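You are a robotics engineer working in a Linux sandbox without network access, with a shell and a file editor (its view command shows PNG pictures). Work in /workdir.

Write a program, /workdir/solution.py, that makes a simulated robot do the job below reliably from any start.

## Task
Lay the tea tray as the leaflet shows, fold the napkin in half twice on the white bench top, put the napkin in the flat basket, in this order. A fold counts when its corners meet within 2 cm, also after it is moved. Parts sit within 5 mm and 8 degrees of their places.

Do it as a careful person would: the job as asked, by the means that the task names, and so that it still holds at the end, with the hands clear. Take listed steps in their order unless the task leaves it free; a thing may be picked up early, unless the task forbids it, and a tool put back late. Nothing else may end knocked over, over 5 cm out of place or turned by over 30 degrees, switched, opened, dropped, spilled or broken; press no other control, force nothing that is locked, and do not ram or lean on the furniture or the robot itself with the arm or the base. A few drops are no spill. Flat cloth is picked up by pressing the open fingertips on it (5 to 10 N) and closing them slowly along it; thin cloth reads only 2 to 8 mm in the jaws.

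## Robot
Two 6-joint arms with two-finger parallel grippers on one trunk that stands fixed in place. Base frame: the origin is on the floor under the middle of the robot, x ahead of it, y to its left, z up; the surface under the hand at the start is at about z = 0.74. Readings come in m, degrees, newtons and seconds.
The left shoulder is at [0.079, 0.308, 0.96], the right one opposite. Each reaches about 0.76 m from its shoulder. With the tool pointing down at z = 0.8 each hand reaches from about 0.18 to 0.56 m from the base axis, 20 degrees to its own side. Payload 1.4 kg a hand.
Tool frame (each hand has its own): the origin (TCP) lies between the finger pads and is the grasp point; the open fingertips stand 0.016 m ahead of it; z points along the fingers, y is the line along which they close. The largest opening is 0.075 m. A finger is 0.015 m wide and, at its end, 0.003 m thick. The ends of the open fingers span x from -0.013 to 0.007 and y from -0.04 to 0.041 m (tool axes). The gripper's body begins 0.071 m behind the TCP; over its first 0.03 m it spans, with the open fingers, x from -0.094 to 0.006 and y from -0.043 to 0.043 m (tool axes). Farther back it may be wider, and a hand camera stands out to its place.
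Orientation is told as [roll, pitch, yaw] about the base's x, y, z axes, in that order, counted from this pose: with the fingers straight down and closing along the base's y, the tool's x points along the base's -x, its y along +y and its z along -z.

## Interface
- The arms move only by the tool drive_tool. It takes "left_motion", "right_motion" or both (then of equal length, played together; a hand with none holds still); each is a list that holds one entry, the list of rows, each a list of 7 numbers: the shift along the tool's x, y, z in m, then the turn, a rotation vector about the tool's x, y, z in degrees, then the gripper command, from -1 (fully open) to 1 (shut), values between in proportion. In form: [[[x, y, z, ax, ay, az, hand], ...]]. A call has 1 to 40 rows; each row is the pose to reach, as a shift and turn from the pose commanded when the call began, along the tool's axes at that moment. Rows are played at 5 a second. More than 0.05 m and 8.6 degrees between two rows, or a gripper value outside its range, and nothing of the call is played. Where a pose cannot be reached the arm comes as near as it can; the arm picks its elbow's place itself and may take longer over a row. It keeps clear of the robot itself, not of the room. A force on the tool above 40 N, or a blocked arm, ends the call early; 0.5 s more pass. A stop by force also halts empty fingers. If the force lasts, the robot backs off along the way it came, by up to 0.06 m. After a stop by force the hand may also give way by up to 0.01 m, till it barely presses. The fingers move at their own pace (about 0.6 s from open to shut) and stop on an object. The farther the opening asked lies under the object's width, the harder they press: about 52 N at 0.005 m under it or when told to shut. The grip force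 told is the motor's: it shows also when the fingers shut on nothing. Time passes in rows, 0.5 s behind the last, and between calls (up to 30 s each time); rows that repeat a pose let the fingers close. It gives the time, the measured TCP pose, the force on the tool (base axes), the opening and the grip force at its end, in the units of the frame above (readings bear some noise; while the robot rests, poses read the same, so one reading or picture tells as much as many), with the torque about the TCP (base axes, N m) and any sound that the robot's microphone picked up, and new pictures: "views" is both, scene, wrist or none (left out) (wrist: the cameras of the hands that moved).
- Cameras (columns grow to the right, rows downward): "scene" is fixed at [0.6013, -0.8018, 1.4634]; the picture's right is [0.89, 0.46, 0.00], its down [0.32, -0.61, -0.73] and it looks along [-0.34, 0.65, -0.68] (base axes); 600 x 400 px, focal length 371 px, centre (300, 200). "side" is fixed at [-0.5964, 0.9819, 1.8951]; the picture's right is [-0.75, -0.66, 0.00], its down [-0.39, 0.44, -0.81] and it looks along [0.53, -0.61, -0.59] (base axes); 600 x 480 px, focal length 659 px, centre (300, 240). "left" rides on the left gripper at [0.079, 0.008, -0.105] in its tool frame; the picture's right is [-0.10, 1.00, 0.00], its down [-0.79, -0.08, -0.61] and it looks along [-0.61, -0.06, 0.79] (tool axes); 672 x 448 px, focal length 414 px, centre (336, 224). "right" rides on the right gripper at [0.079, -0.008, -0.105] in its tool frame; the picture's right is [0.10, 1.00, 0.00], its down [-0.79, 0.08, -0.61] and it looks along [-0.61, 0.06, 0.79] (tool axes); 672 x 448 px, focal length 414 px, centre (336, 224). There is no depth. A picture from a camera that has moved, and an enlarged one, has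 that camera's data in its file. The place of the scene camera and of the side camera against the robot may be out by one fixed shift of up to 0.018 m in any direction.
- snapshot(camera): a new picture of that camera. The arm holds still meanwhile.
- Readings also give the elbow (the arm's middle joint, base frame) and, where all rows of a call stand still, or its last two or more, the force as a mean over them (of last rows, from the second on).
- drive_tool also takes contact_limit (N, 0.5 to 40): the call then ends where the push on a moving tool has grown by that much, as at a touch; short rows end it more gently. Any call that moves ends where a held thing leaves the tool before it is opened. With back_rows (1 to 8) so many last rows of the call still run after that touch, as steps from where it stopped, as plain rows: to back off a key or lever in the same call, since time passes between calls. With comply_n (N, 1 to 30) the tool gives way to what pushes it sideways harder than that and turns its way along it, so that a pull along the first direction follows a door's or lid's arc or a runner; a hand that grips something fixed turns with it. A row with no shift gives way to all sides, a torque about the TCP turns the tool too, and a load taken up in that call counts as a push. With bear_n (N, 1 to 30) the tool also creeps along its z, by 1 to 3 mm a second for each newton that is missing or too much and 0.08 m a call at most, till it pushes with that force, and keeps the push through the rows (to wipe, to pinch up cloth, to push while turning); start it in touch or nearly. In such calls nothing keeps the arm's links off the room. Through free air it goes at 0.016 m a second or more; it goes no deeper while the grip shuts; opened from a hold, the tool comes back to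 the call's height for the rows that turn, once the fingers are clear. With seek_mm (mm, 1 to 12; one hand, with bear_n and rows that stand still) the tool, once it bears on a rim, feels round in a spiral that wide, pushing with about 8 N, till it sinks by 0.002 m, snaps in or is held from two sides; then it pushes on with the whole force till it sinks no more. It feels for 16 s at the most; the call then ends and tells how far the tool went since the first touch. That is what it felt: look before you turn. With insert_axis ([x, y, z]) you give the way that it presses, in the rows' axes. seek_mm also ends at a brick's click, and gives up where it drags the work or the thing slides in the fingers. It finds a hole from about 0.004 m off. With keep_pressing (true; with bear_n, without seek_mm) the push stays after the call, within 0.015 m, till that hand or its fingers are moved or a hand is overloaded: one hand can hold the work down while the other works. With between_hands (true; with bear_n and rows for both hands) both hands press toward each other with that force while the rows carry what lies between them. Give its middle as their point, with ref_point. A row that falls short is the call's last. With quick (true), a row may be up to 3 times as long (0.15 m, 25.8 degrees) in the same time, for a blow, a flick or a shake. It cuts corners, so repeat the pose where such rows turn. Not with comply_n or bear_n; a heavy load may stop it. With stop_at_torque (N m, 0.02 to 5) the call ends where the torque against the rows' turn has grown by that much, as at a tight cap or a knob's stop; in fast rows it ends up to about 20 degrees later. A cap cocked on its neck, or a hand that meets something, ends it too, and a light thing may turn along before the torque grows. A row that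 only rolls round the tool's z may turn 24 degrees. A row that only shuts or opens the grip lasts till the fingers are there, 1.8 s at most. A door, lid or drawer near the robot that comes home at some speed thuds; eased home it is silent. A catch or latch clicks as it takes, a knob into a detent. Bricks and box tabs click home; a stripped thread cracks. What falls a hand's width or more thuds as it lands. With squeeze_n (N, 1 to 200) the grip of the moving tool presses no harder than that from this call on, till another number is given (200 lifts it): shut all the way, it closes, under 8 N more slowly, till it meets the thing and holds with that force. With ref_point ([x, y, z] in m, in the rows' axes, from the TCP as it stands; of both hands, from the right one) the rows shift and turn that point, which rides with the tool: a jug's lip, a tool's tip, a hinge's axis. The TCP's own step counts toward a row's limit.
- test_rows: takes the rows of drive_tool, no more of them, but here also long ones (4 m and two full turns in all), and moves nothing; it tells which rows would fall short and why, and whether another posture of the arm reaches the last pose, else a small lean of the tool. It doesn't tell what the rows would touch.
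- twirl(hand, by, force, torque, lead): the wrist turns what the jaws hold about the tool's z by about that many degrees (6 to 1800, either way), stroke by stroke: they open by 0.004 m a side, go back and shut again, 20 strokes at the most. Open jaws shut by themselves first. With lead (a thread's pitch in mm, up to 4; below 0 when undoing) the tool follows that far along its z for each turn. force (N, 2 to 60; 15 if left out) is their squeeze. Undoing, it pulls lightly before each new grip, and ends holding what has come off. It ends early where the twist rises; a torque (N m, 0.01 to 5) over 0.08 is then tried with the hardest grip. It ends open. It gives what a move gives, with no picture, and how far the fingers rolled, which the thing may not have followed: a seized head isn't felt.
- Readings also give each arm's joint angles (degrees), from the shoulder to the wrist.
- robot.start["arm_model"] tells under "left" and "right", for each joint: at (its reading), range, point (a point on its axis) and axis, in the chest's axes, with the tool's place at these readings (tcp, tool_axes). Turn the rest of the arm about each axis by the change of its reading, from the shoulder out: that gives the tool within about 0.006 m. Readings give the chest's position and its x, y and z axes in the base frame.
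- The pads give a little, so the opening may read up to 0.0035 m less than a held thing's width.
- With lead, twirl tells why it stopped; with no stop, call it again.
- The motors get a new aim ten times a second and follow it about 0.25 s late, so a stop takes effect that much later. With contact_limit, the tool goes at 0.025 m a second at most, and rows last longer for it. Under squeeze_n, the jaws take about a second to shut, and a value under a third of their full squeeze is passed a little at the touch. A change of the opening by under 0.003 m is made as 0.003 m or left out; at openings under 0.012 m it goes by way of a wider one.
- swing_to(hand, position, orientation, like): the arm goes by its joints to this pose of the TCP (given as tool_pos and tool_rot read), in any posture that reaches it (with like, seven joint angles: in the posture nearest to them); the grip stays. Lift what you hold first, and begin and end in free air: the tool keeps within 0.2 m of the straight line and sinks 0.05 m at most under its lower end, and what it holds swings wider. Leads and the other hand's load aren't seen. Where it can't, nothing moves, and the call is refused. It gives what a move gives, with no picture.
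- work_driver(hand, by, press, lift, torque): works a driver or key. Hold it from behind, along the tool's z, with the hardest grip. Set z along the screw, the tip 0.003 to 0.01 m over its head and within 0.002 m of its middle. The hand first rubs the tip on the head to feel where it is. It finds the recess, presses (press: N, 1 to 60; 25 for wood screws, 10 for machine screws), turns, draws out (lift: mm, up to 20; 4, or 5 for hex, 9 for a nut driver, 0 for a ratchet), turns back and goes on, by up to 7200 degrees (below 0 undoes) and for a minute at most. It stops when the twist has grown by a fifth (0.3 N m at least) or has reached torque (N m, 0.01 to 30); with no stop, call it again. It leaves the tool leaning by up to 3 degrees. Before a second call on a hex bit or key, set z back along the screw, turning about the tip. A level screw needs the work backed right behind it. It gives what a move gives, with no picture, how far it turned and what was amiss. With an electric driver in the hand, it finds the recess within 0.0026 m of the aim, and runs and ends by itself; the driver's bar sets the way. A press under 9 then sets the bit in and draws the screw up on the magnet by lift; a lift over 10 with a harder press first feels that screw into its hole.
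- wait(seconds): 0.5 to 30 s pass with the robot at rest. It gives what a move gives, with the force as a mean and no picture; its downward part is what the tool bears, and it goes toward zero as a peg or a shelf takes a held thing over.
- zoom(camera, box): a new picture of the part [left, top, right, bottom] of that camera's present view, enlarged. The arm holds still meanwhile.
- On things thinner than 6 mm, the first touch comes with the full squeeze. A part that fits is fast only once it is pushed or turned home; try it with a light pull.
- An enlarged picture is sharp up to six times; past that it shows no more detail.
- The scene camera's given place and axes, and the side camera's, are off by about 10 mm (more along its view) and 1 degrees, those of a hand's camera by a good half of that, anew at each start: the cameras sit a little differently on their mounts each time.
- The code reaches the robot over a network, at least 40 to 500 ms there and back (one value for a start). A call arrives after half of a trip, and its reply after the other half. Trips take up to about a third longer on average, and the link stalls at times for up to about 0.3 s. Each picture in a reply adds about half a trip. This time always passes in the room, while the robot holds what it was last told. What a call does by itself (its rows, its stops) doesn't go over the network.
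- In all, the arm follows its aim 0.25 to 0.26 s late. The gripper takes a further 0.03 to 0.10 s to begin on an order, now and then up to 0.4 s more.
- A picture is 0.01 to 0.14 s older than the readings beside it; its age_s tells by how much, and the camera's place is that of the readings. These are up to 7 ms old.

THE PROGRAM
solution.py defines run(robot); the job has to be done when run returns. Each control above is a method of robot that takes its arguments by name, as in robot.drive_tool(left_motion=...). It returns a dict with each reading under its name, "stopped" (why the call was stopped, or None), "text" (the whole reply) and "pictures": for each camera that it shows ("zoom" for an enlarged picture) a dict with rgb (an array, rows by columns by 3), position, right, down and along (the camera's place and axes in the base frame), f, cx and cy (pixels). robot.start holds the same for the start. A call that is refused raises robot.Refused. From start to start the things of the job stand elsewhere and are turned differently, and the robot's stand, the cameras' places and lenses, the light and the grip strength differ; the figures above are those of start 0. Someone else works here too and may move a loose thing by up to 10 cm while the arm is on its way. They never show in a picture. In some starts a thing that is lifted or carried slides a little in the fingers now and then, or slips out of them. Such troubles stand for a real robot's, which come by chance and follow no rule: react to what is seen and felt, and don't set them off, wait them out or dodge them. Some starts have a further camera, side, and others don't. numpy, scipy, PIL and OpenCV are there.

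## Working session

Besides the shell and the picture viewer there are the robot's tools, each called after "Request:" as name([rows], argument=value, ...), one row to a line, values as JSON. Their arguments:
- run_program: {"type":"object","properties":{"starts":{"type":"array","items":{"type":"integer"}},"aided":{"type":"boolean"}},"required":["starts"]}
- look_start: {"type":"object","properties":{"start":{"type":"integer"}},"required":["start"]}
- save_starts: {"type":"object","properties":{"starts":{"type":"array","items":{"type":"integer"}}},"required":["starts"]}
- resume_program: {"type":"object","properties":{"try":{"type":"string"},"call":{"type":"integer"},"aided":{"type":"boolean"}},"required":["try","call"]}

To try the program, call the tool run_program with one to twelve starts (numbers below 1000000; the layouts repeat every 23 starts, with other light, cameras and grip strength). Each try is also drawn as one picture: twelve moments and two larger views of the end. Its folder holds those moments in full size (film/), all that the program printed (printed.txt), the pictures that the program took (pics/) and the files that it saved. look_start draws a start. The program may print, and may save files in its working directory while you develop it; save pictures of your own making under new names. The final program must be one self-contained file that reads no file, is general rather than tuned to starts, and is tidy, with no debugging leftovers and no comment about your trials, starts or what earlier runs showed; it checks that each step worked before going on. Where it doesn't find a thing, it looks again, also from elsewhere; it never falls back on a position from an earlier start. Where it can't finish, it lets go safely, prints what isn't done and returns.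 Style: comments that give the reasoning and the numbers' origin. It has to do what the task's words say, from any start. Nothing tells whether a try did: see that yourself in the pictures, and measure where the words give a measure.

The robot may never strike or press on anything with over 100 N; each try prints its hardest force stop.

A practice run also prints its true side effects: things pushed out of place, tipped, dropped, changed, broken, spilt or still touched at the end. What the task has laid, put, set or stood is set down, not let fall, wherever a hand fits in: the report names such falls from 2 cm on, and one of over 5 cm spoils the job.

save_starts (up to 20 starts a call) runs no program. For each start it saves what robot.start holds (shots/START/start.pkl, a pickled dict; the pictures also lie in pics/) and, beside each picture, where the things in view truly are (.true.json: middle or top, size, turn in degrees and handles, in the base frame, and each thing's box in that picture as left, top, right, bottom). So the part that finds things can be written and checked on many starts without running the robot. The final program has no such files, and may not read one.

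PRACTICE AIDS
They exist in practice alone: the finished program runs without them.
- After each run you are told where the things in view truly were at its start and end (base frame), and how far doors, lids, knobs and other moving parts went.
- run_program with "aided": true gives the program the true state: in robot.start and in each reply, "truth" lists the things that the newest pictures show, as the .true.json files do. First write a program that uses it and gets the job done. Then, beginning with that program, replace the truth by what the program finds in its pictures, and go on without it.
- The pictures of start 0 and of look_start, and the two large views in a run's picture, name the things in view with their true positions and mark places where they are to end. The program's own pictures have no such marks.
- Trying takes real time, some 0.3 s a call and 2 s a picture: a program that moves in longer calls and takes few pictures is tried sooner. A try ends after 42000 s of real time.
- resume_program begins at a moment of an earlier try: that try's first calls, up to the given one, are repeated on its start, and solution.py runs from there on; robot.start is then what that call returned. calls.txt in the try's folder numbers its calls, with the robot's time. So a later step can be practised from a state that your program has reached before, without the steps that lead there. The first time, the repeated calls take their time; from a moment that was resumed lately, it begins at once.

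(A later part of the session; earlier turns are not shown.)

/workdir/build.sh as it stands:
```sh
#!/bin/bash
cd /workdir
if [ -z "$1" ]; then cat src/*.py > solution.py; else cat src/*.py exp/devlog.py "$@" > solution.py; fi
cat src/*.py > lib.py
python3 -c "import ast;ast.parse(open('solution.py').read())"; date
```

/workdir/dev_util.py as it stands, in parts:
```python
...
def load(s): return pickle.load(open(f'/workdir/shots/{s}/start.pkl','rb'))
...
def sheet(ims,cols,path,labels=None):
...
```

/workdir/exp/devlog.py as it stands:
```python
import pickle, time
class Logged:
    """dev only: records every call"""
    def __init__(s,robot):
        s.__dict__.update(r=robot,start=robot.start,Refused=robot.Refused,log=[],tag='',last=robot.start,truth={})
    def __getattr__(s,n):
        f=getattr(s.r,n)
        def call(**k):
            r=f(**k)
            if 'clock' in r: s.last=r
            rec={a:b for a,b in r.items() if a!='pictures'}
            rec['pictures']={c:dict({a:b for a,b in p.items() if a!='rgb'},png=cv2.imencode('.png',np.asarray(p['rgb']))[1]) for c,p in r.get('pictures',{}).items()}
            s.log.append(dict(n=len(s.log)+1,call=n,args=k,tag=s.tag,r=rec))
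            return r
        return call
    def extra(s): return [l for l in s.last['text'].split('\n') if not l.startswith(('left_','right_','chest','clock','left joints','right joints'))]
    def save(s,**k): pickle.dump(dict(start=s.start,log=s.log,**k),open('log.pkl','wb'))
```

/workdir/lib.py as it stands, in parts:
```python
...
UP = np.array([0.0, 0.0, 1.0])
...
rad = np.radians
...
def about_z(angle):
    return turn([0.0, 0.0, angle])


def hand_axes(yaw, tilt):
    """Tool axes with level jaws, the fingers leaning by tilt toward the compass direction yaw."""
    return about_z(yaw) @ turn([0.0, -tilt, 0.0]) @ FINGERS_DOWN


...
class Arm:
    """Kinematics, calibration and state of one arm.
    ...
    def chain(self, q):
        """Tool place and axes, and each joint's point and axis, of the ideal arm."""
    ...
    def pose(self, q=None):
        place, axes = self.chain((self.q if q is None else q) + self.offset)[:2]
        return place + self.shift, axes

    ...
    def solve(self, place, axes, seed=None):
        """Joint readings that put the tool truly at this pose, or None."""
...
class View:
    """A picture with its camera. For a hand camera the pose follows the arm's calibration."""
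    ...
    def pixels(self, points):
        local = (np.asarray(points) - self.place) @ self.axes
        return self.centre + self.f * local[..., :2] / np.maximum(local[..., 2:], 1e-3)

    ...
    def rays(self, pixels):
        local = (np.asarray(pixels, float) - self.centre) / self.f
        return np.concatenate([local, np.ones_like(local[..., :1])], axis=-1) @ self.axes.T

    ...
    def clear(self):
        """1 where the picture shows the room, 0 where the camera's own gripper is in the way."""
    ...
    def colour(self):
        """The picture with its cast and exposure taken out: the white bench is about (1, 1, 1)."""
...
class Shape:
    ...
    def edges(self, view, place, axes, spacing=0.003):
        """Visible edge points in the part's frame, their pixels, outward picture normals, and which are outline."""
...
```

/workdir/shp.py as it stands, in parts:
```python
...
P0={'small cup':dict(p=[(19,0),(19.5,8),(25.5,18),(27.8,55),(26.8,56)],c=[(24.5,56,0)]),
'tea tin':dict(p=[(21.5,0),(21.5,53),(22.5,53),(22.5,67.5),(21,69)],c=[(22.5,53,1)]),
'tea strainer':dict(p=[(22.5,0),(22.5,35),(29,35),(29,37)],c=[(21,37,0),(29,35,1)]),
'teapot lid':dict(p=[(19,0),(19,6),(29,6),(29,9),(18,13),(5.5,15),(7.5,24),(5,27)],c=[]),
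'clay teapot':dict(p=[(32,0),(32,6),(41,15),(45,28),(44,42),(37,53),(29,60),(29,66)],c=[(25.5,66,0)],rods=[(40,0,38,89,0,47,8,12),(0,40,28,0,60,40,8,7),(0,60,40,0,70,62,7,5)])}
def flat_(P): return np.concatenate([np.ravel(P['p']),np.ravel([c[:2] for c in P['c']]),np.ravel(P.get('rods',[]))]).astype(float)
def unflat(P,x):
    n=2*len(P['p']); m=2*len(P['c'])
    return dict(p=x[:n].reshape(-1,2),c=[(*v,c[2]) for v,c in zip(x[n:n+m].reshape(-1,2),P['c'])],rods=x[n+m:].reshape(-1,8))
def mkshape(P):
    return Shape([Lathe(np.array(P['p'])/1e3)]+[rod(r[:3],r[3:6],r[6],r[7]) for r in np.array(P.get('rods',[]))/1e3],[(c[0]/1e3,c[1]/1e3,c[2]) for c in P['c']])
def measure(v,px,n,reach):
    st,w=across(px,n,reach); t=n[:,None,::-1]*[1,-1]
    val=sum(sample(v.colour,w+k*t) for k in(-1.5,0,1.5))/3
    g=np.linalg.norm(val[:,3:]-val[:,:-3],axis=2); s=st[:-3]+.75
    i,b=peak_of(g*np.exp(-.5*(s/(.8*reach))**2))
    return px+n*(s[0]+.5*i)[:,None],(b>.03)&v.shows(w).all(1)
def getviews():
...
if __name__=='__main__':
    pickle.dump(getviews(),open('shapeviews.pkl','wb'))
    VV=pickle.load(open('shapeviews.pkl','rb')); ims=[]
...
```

View /workdir/v/a.png

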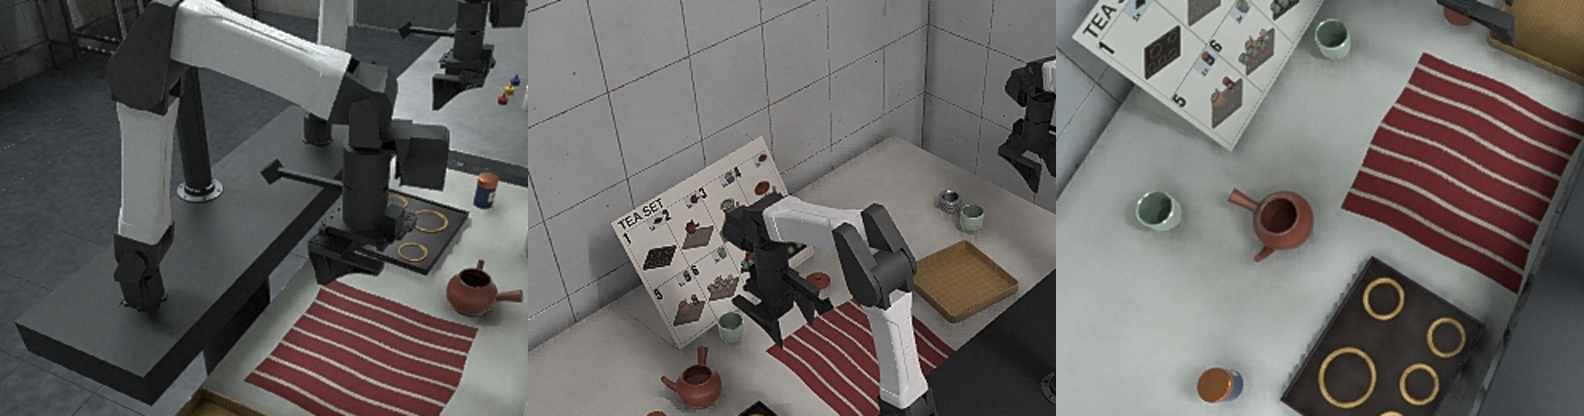

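```bash
cd /workdir
cat > t7.py <<'EOF'
from t2 import *
BOX=[((-.094,-.05,-.101),(.006,.05,-.071)),((-.078,-.034,-.235),(-.010,.034,-.101)),((-.14,-.032,-.225),(-.078,.032,-.155)),((-.01,-.008,-.118),(.08,.008,-.10)),((.066,-.022,-.13),(.104,.022,-.093))]
ims=[]
for s,c,h in ((0,'scene','right'),(6,'scene','left'),(2,'scene','right'),(0,'side','left'),(10,'scene','right'),(13,'side','right')):
    st=load(s); v=View(st['pictures'][c]); arm=Arm(st,h); p,r=arm.pose(); u=v.pixels(p+.12*UP); o=u.astype(int)-[70,60]; k=3.6
    a=cv2.warpAffine(v.rgb,np.array([[k,0,-k*o[0]],[0,k,-k*o[1]]],float),(504,432),flags=cv2.INTER_CUBIC); a=(255*(a/255)**.6).astype(np.uint8)
    for lo,hi in BOX:
        P=np.array([[x,y,z] for x in(lo[0],hi[0]) for y in(lo[1],hi[1]) for z in(lo[2],hi[2])]); U=((v.pixels(p+P@r.T)-o-.5)*k).astype(np.int32)
        cv2.polylines(a,[cv2.convexHull(U)],True,(255,255,0),1)
    for q in (p+.016*r[:,2]+.0375*r[:,1],p+.016*r[:,2]-.0375*r[:,1]): cv2.circle(a,tuple(((v.pixels(q)-o-.5)*k).astype(int)),3,(255,0,0),-1)
    ims.append(a)
sheet(ims,3,'v/a.png')
v=View(load(0)['pictures']['scene'])
for px in ([192.5,233],[192.5,247]): d=v.rays(px); print(v.place+d*(.15-v.place[0])/d[0])
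import glob,collections
A=collections.defaultdict(list)
for s in range(40):
    st=load(s)
    for c in('left','right'):
        v=View(st['pictures'][c],Arm(st,c))
        for t in json.load(open(f'shots/{s}/pics/000_{c}.true.json'))['things']:
            if 'box' in t:
                x0,y0,x1,y1=t['box']; w,h=x1-x0,y1-y0
                if min(x0,y0)<2 or x1>669 or w<15: continue
                sl=np.s_[y0+h//4:y1-h//4,x0+w//4:x1-w//4]
                if v.clear[sl].min()>0: A[t['name']].append(v.colour[sl].reshape(-1,3))
for n,a in A.items():
    def f(a): m=a.max(1); return np.c_[m,(a[:,0]-a[:,1])/m,(a[:,1]-a[:,2])/m]
    print(n,len(a),np.percentile(f(np.vstack(a)),[5,25,50,75,95],axis=0).T.round(2).tolist())
EOF
python3 t7.py
```

```text
[ 0.15       -0.43538544  0.8673041 ]
[ 0.15       -0.44613916  0.83203885]
tea tin 14 [[0.4, 0.48, 0.62, 0.68, 0.87], [-0.19, -0.15, 0.34, 0.38, 0.4], [-0.35, -0.32, 0.19, 0.22, 0.25]]
small cup 40 [[0.29, 0.4, 0.54, 0.82, 0.99], [-0.17, -0.14, -0.11, -0.1, -0.07], [0.04, 0.07, 0.09, 0.1, 0.13]]
tea strainer 20 [[0.4, 0.5, 0.58, 0.71, 0.88], [-0.06, -0.04, -0.03, -0.02, 0.0], [-0.09, -0.07, -0.06, -0.04, -0.02]]
flat basket 2 [[0.58, 0.66, 0.73, 0.8, 0.86], [0.17, 0.18, 0.19, 0.2, 0.21], [0.24, 0.25, 0.26, 0.27, 0.28]]
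teapot lid 17 [[0.38, 0.5, 0.57, 0.61, 0.71], [0.33, 0.39, 0.4, 0.41, 0.48], [0.07, 0.09, 0.1, 0.11, 0.14]]
clay teapot 11 [[0.22, 0.32, 0.57, 0.73, 0.86], [0.0, 0.31, 0.39, 0.46, 0.59], [0.01, 0.06, 0.09, 0.12, 0.18]]
```

View /workdir/v/a.png

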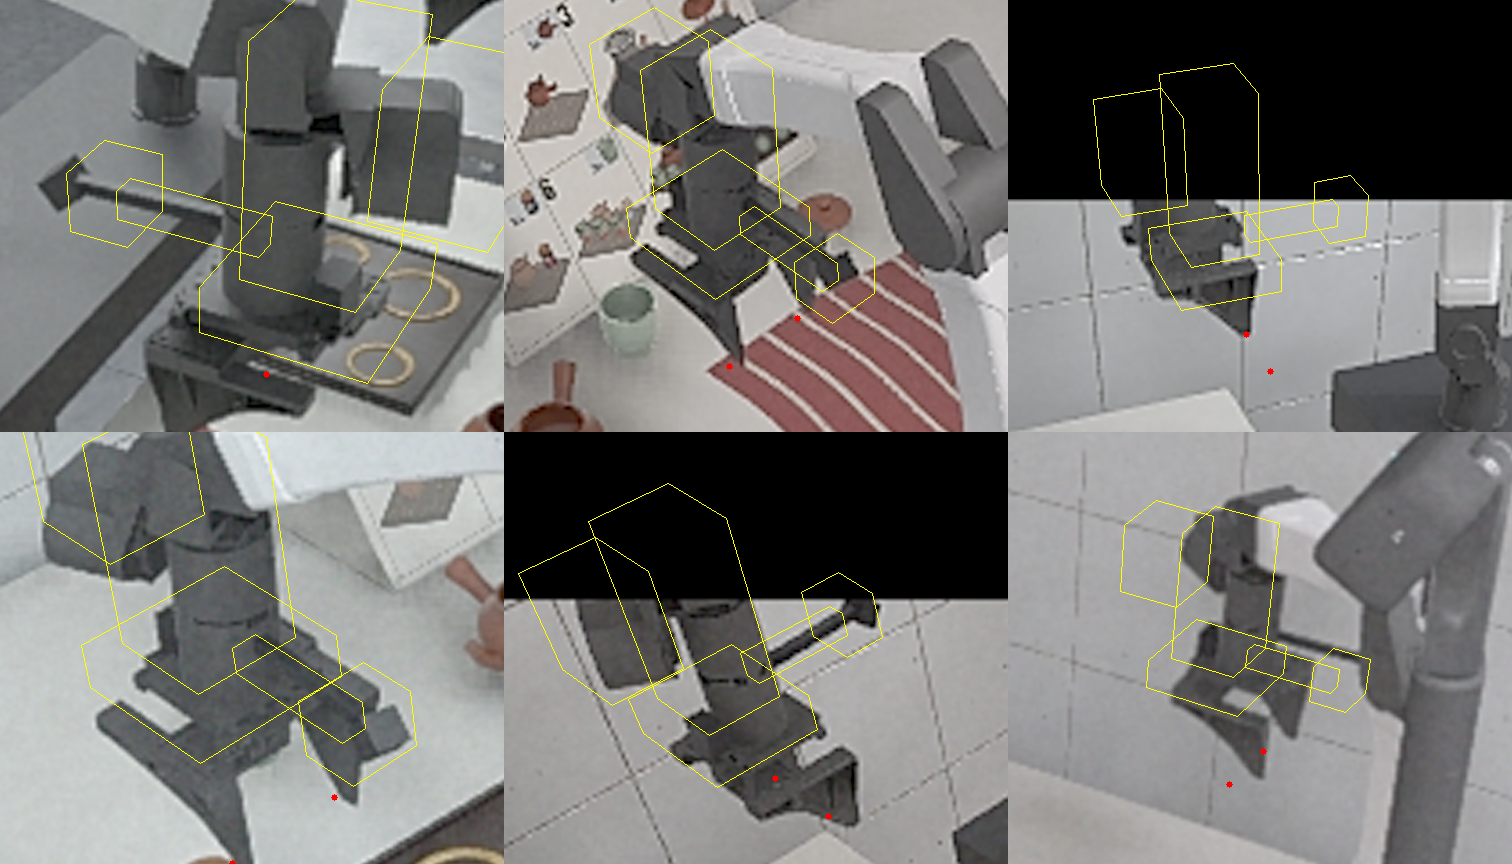

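```bash
cd /workdir && ./build.sh && cat > shpfit.py <<'EOF'
from shp import *
from scipy.spatial import cKDTree
import os
if len(sys.argv)>1 and sys.argv[1]=='new': pickle.dump(getviews(),open('shapeviews.pkl','wb'))
VV=pickle.load(open('shapeviews.pkl','rb')); ims=[]; OUT={}
SIZE={'small cup':(27.8,56),'tea tin':(22.5,69),'tea strainer':(29,37),'teapot lid':(29,27),'clay teapot':(None,66)}
def pose_fit(S,v,p,yaw,reaches,free=3):
    for reach in reaches:
        pts,px,n,o=S.edges(v,p,about_z(yaw),.0015); f,good=measure(v,px,n,reach)
        r=lambda x:np.r_[((v.pixels(p+x[:3]+pts@about_z(yaw+x[3]).T)-f)*n).sum(1)[good]/max(1,reach/6),x[:3]/.005,x[3]/(.03 if free>3 else 1e-5)]
        fit=least_squares(r,np.zeros(4),loss='cauchy',x_scale=.001); p=p+fit.x[:3]; yaw+=fit.x[3]
    return p,yaw,np.mean(abs(fit.fun[:-4])<1.5)*good.mean()
for n,V in VV.items():
    P=P0[n]; x0=flat_(P); x=x0.copy(); W=[]
    for v,p,yaw,run in V:
        S=mkshape(P); best=max((pose_fit(S,v,p+[dx,dy,0],yaw,(30,15,8,5),4 if 'clay' in n else 3) for dx,dy in((0,0),(.008,0),(-.008,0),(0,.008),(0,-.008))),key=lambda r:r[2])
        print(n,run,((best[0]-p)*1e3).round(1),round(best[2],2))
        if best[2]>.3: W.append([v,best[0],best[1]])
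    for reach in (12,8,6,4,4):
        S=mkshape(unflat(P,x)); F=[]
        for w in W:
            v,p,yaw=w; _,px,nr,o=S.edges(v,p,about_z(yaw),.0015); f,good=measure(v,px,nr,reach); F.append((f[good],nr[good],o[good]))
        def res(y):
            Q=unflat(P,y[:len(x)]); S=mkshape(Q); out=[]
            for (v,p,yaw),(f,nr,oo),d in zip(W,F,y[len(x):].reshape(-1,4)):
                _,px,n2,o=S.edges(v,p+d[:3]/1e3,about_z(yaw+d[3]/100),.0015); i=cKDTree(np.c_[px,12*n2,30*o]).query(np.c_[f,12*nr,30*oo])[1]; out.append(((px[i]-f)*n2[i]).sum(1))
            R,H=SIZE[n]; pp=Q['p']
            return np.r_[np.concatenate(out),(y[:len(x)]-x0)/1.5,y[len(x):]/2,20*pp[0,1],20*(pp[-1,1]-H),20*(pp[:,0].max()-R) if R else 0]
        y=np.r_[x,np.zeros(4*len(W))]
        for it in range(2):
            r0=res(y); J=np.array([(res(y+.15*e)-res(y-.15*e))/.3 for e in np.eye(len(y))]).T; w=1/np.sqrt(1+(r0/1.5)**2); w[-len(y)-3:]=1
            J[:-len(y)-3]=np.clip(J[:-len(y)-3],-12,12); y=y-np.linalg.lstsq(J*w[:,None],r0*w,rcond=None)[0]
        x=y[:len(x)]
        for w,d in zip(W,y[len(x):].reshape(-1,4)): w[1]=w[1]+d[:3]/1e3; w[2]+=d[3]/100
    Q=unflat(P,x); OUT[n]=Q; print(n,np.round(Q['p'],1).tolist(),np.round(Q['c'],1).tolist(),np.round(Q['rods'],1).tolist(),'med',np.median(abs(r0)).round(2))
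    S=mkshape(Q)
    for v,p,yaw in W[::max(1,len(W)//4)][:4]:
        a=v.rgb.copy(); _,px,nr,o=S.edges(v,p,about_z(yaw),.0025)
        for q in px: cv2.circle(a,tuple(np.round(q-.5).astype(int)),1,(255,255,0),-1)
        c=np.clip(v.pixels(p+S.height/2*UP).astype(int)-[200,140],0,[272,168]); ims.append(a[c[1]:c[1]+280,c[0]:c[0]+400][::-1,::-1])
sheet(ims,4,'v/a.png'); pickle.dump(OUT,open('shapes.pkl','wb'))
EOF
time python3 shpfit.py new 2>&1 | grep -v '_start'
```

```text
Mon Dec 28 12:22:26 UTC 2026
small cup [[18.7, -0.0], [21.0, 7.9], [25.9, 18.6], [27.8, 52.9], [24.9, 56.0]] [[24.9, 56.0, 0.0]] [] med 0.36
tea tin [[21.7, 0.1], [22.0, 53.3], [22.5, 52.2], [22.5, 67.2], [20.7, 69.0]] [[22.7, 53.3, 1.0]] [] med 0.26
tea strainer [[21.4, 0.1], [23.8, 35.0], [28.7, 34.9], [29.1, 36.9]] [[20.3, 36.2, 0.0], [29.0, 35.9, 1.0]] [] med 0.76
teapot lid [[19.0, 0.0], [19.0, 6.0], [28.9, 6.8], [29.0, 8.7], [18.0, 13.0], [5.5, 15.0], [7.5, 24.0], [4.8, 27.0]] [] [] med 0.38
clay teapot [[30.8, -0.0], [32.9, 6.5], [42.6, 19.0], [44.8, 25.2], [44.3, 42.6], [39.0, 50.7], [28.9, 59.3], [29.3, 66.0]] [[26.5, 65.7, 0.0]] [[41.0, 0.6, 36.6, 85.0, 0.2, 53.0, 6.5, 11.3], [-0.0, 42.4, 27.6, 0.3, 59.0, 40.0, 8.8, 6.7], [0.0, 58.7, 39.6, -0.2, 70.6, 62.2, 6.7, 4.8]] med 0.4
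real	2m10.173s
user	2m11.320s
sys	0m0.622s
```

View /workdir/v/a.png

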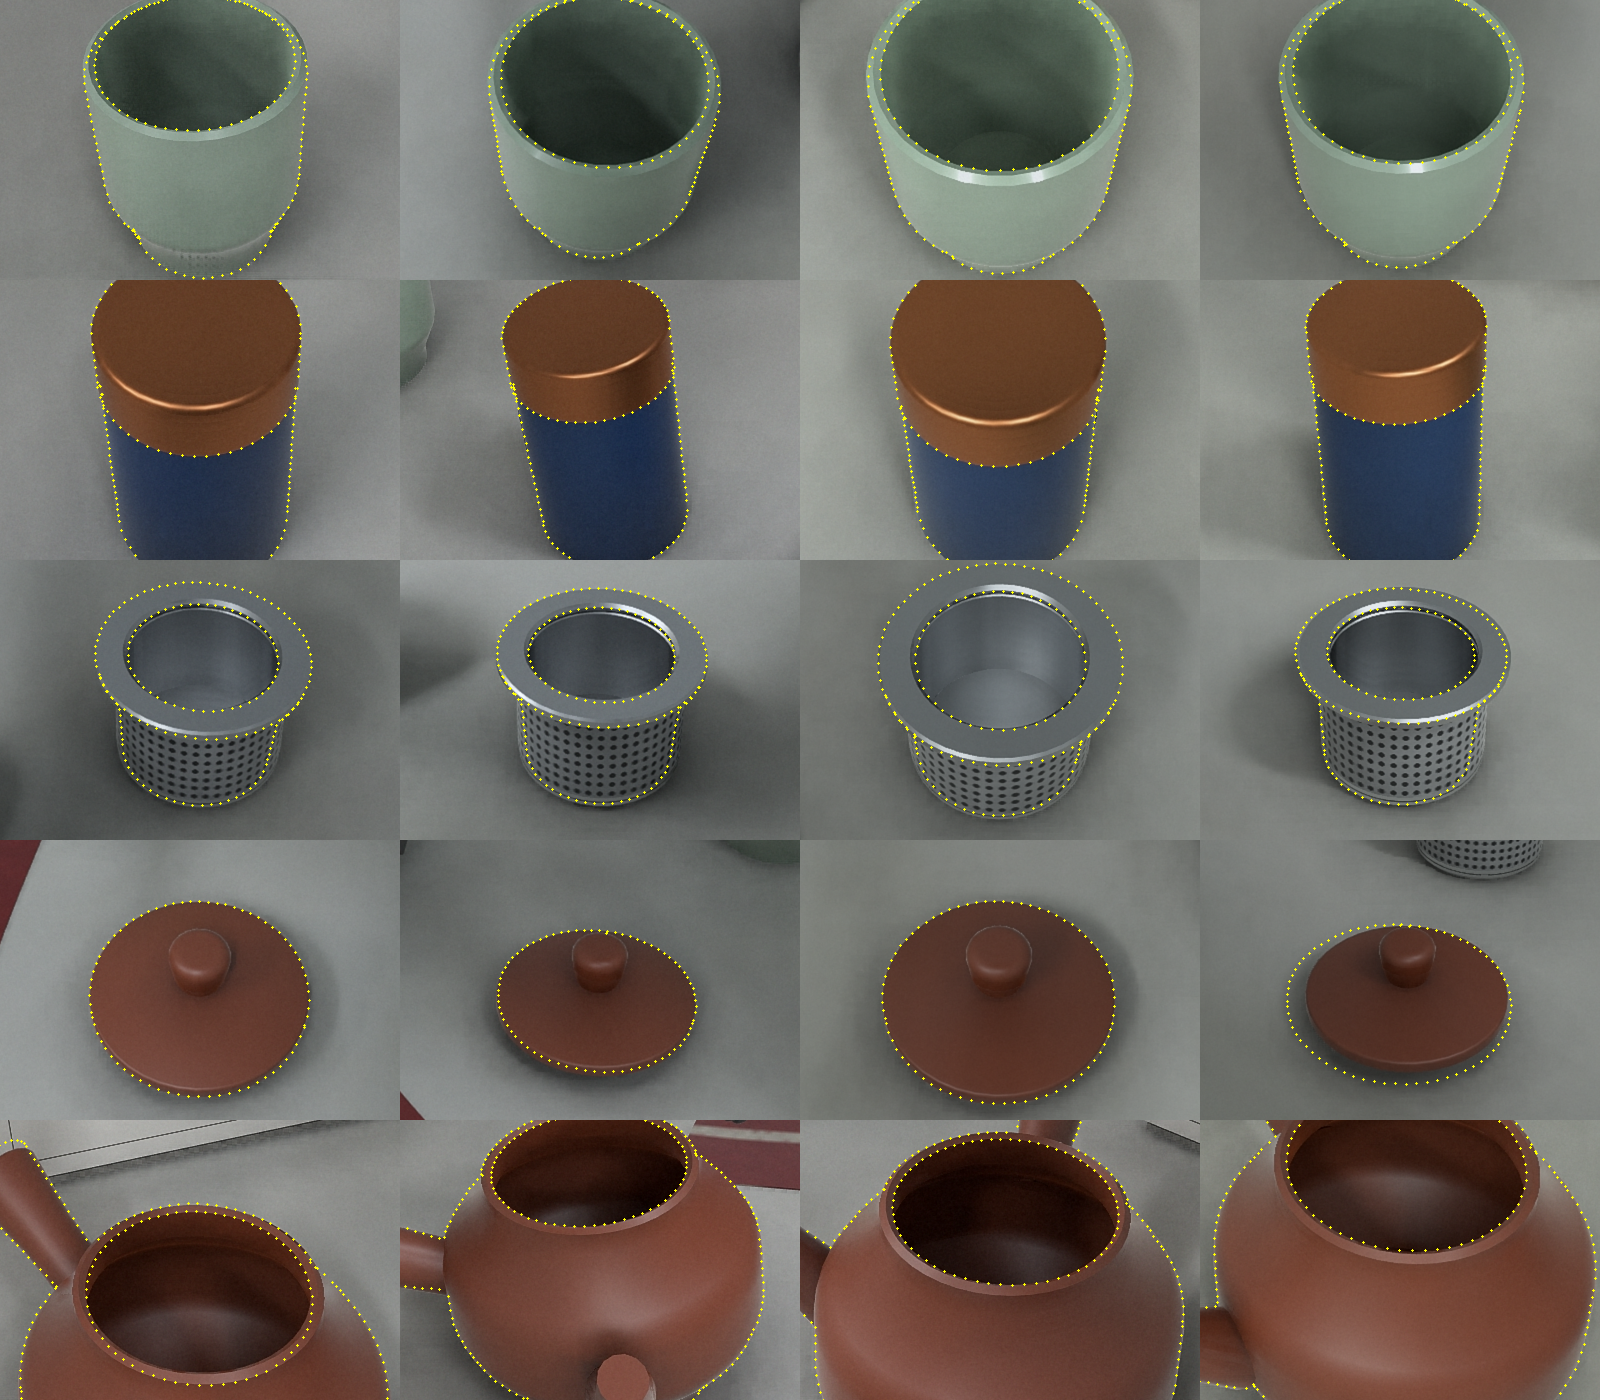

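```bash
cd /workdir
python3 -c "
from t2 import *
st=load(0); a=Arm(st,'left'); q=a.solve(np.array([.4,.3,.8]),hand_axes(0,0)); p,r,P,D=a.chain(q); print(np.degrees(q).round(1)); print(P.round(3)); print(D.round(2)); print(np.degrees(a.low).round(),np.degrees(a.high).round())
for t in (45,50,55,58,62,66):
  for z in (.76,.79):
    d=max(d for d in np.arange(.6,.78,.002) if a.solve(np.array([.06+d,.3,z]),hand_axes(0,rad(t))) is not None); print(t,z,round(d,3),end='; ')
print()
for t in (0,15,30,45):
  print(t,[(round(d,2),max([round(z,2) for z in np.arange(.8,1.3,.01) if a.solve(np.array([.06+d,.3,z]),hand_axes(0,rad(t))) is not None],default=0)) for d in (.15,.25,.35,.45,.55)])
import timeit; print(timeit.timeit(lambda:a.solve(np.array([.45,.1,.8]),hand_axes(.5,.3)),number=100)*10,'ms',timeit.timeit(lambda:a.solve(np.array([.85,.1,.8]),hand_axes(.5,.3)),number=100)*10)
"
```

```text
[ -0.   35.  101.3  43.7  90.    0. ]
[[0.06  0.3   0.919]
 [0.08  0.3   0.96 ]
 [0.231 0.3   1.176]
 [0.444 0.3   1.04 ]
 [0.483 0.3   0.966]
 [0.444 0.3   0.931]]
[[ 0.  0. -1.]
 [ 0.  1.  0.]
 [ 0.  1.  0.]
 [ 0.  1.  0.]
 [ 1. -0. -0.]
 [ 0. -0.  1.]]
[-146.  -86.   19.  -86.    4. -116.] [170. 116. 172.  86. 176. 116.]
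45 0.76 0.674; 45 0.79 0.672; 50 0.76 0.69; 50 0.79 0.69; 55 0.76 0.706; 55 0.79 0.706; 58 0.76 0.714; 58 0.79 0.716; 62 0.76 0.724; 62 0.79 0.726; 66 0.76 0.732; 66 0.79 0.736; 
0 [(0.15, np.float64(1.01)), (0.25, np.float64(1.02)), (0.35, np.float64(0.99)), (0.45, np.float64(0.89)), (0.55, 0)]
15 [(0.15, np.float64(1.05)), (0.25, np.float64(1.08)), (0.35, np.float64(1.07)), (0.45, np.float64(1.01)), (0.55, 0)]
30 [(0.15, np.float64(1.1)), (0.25, np.float64(1.14)), (0.35, np.float64(1.14)), (0.45, np.float64(1.1)), (0.55, np.float64(0.98))]
45 [(0.15, np.float64(1.17)), (0.25, np.float64(1.22)), (0.35, np.float64(1.22)), (0.45, np.float64(1.18)), (0.55, np.float64(1.09))]
0.670253779999257 ms 1.3402639600008115
```

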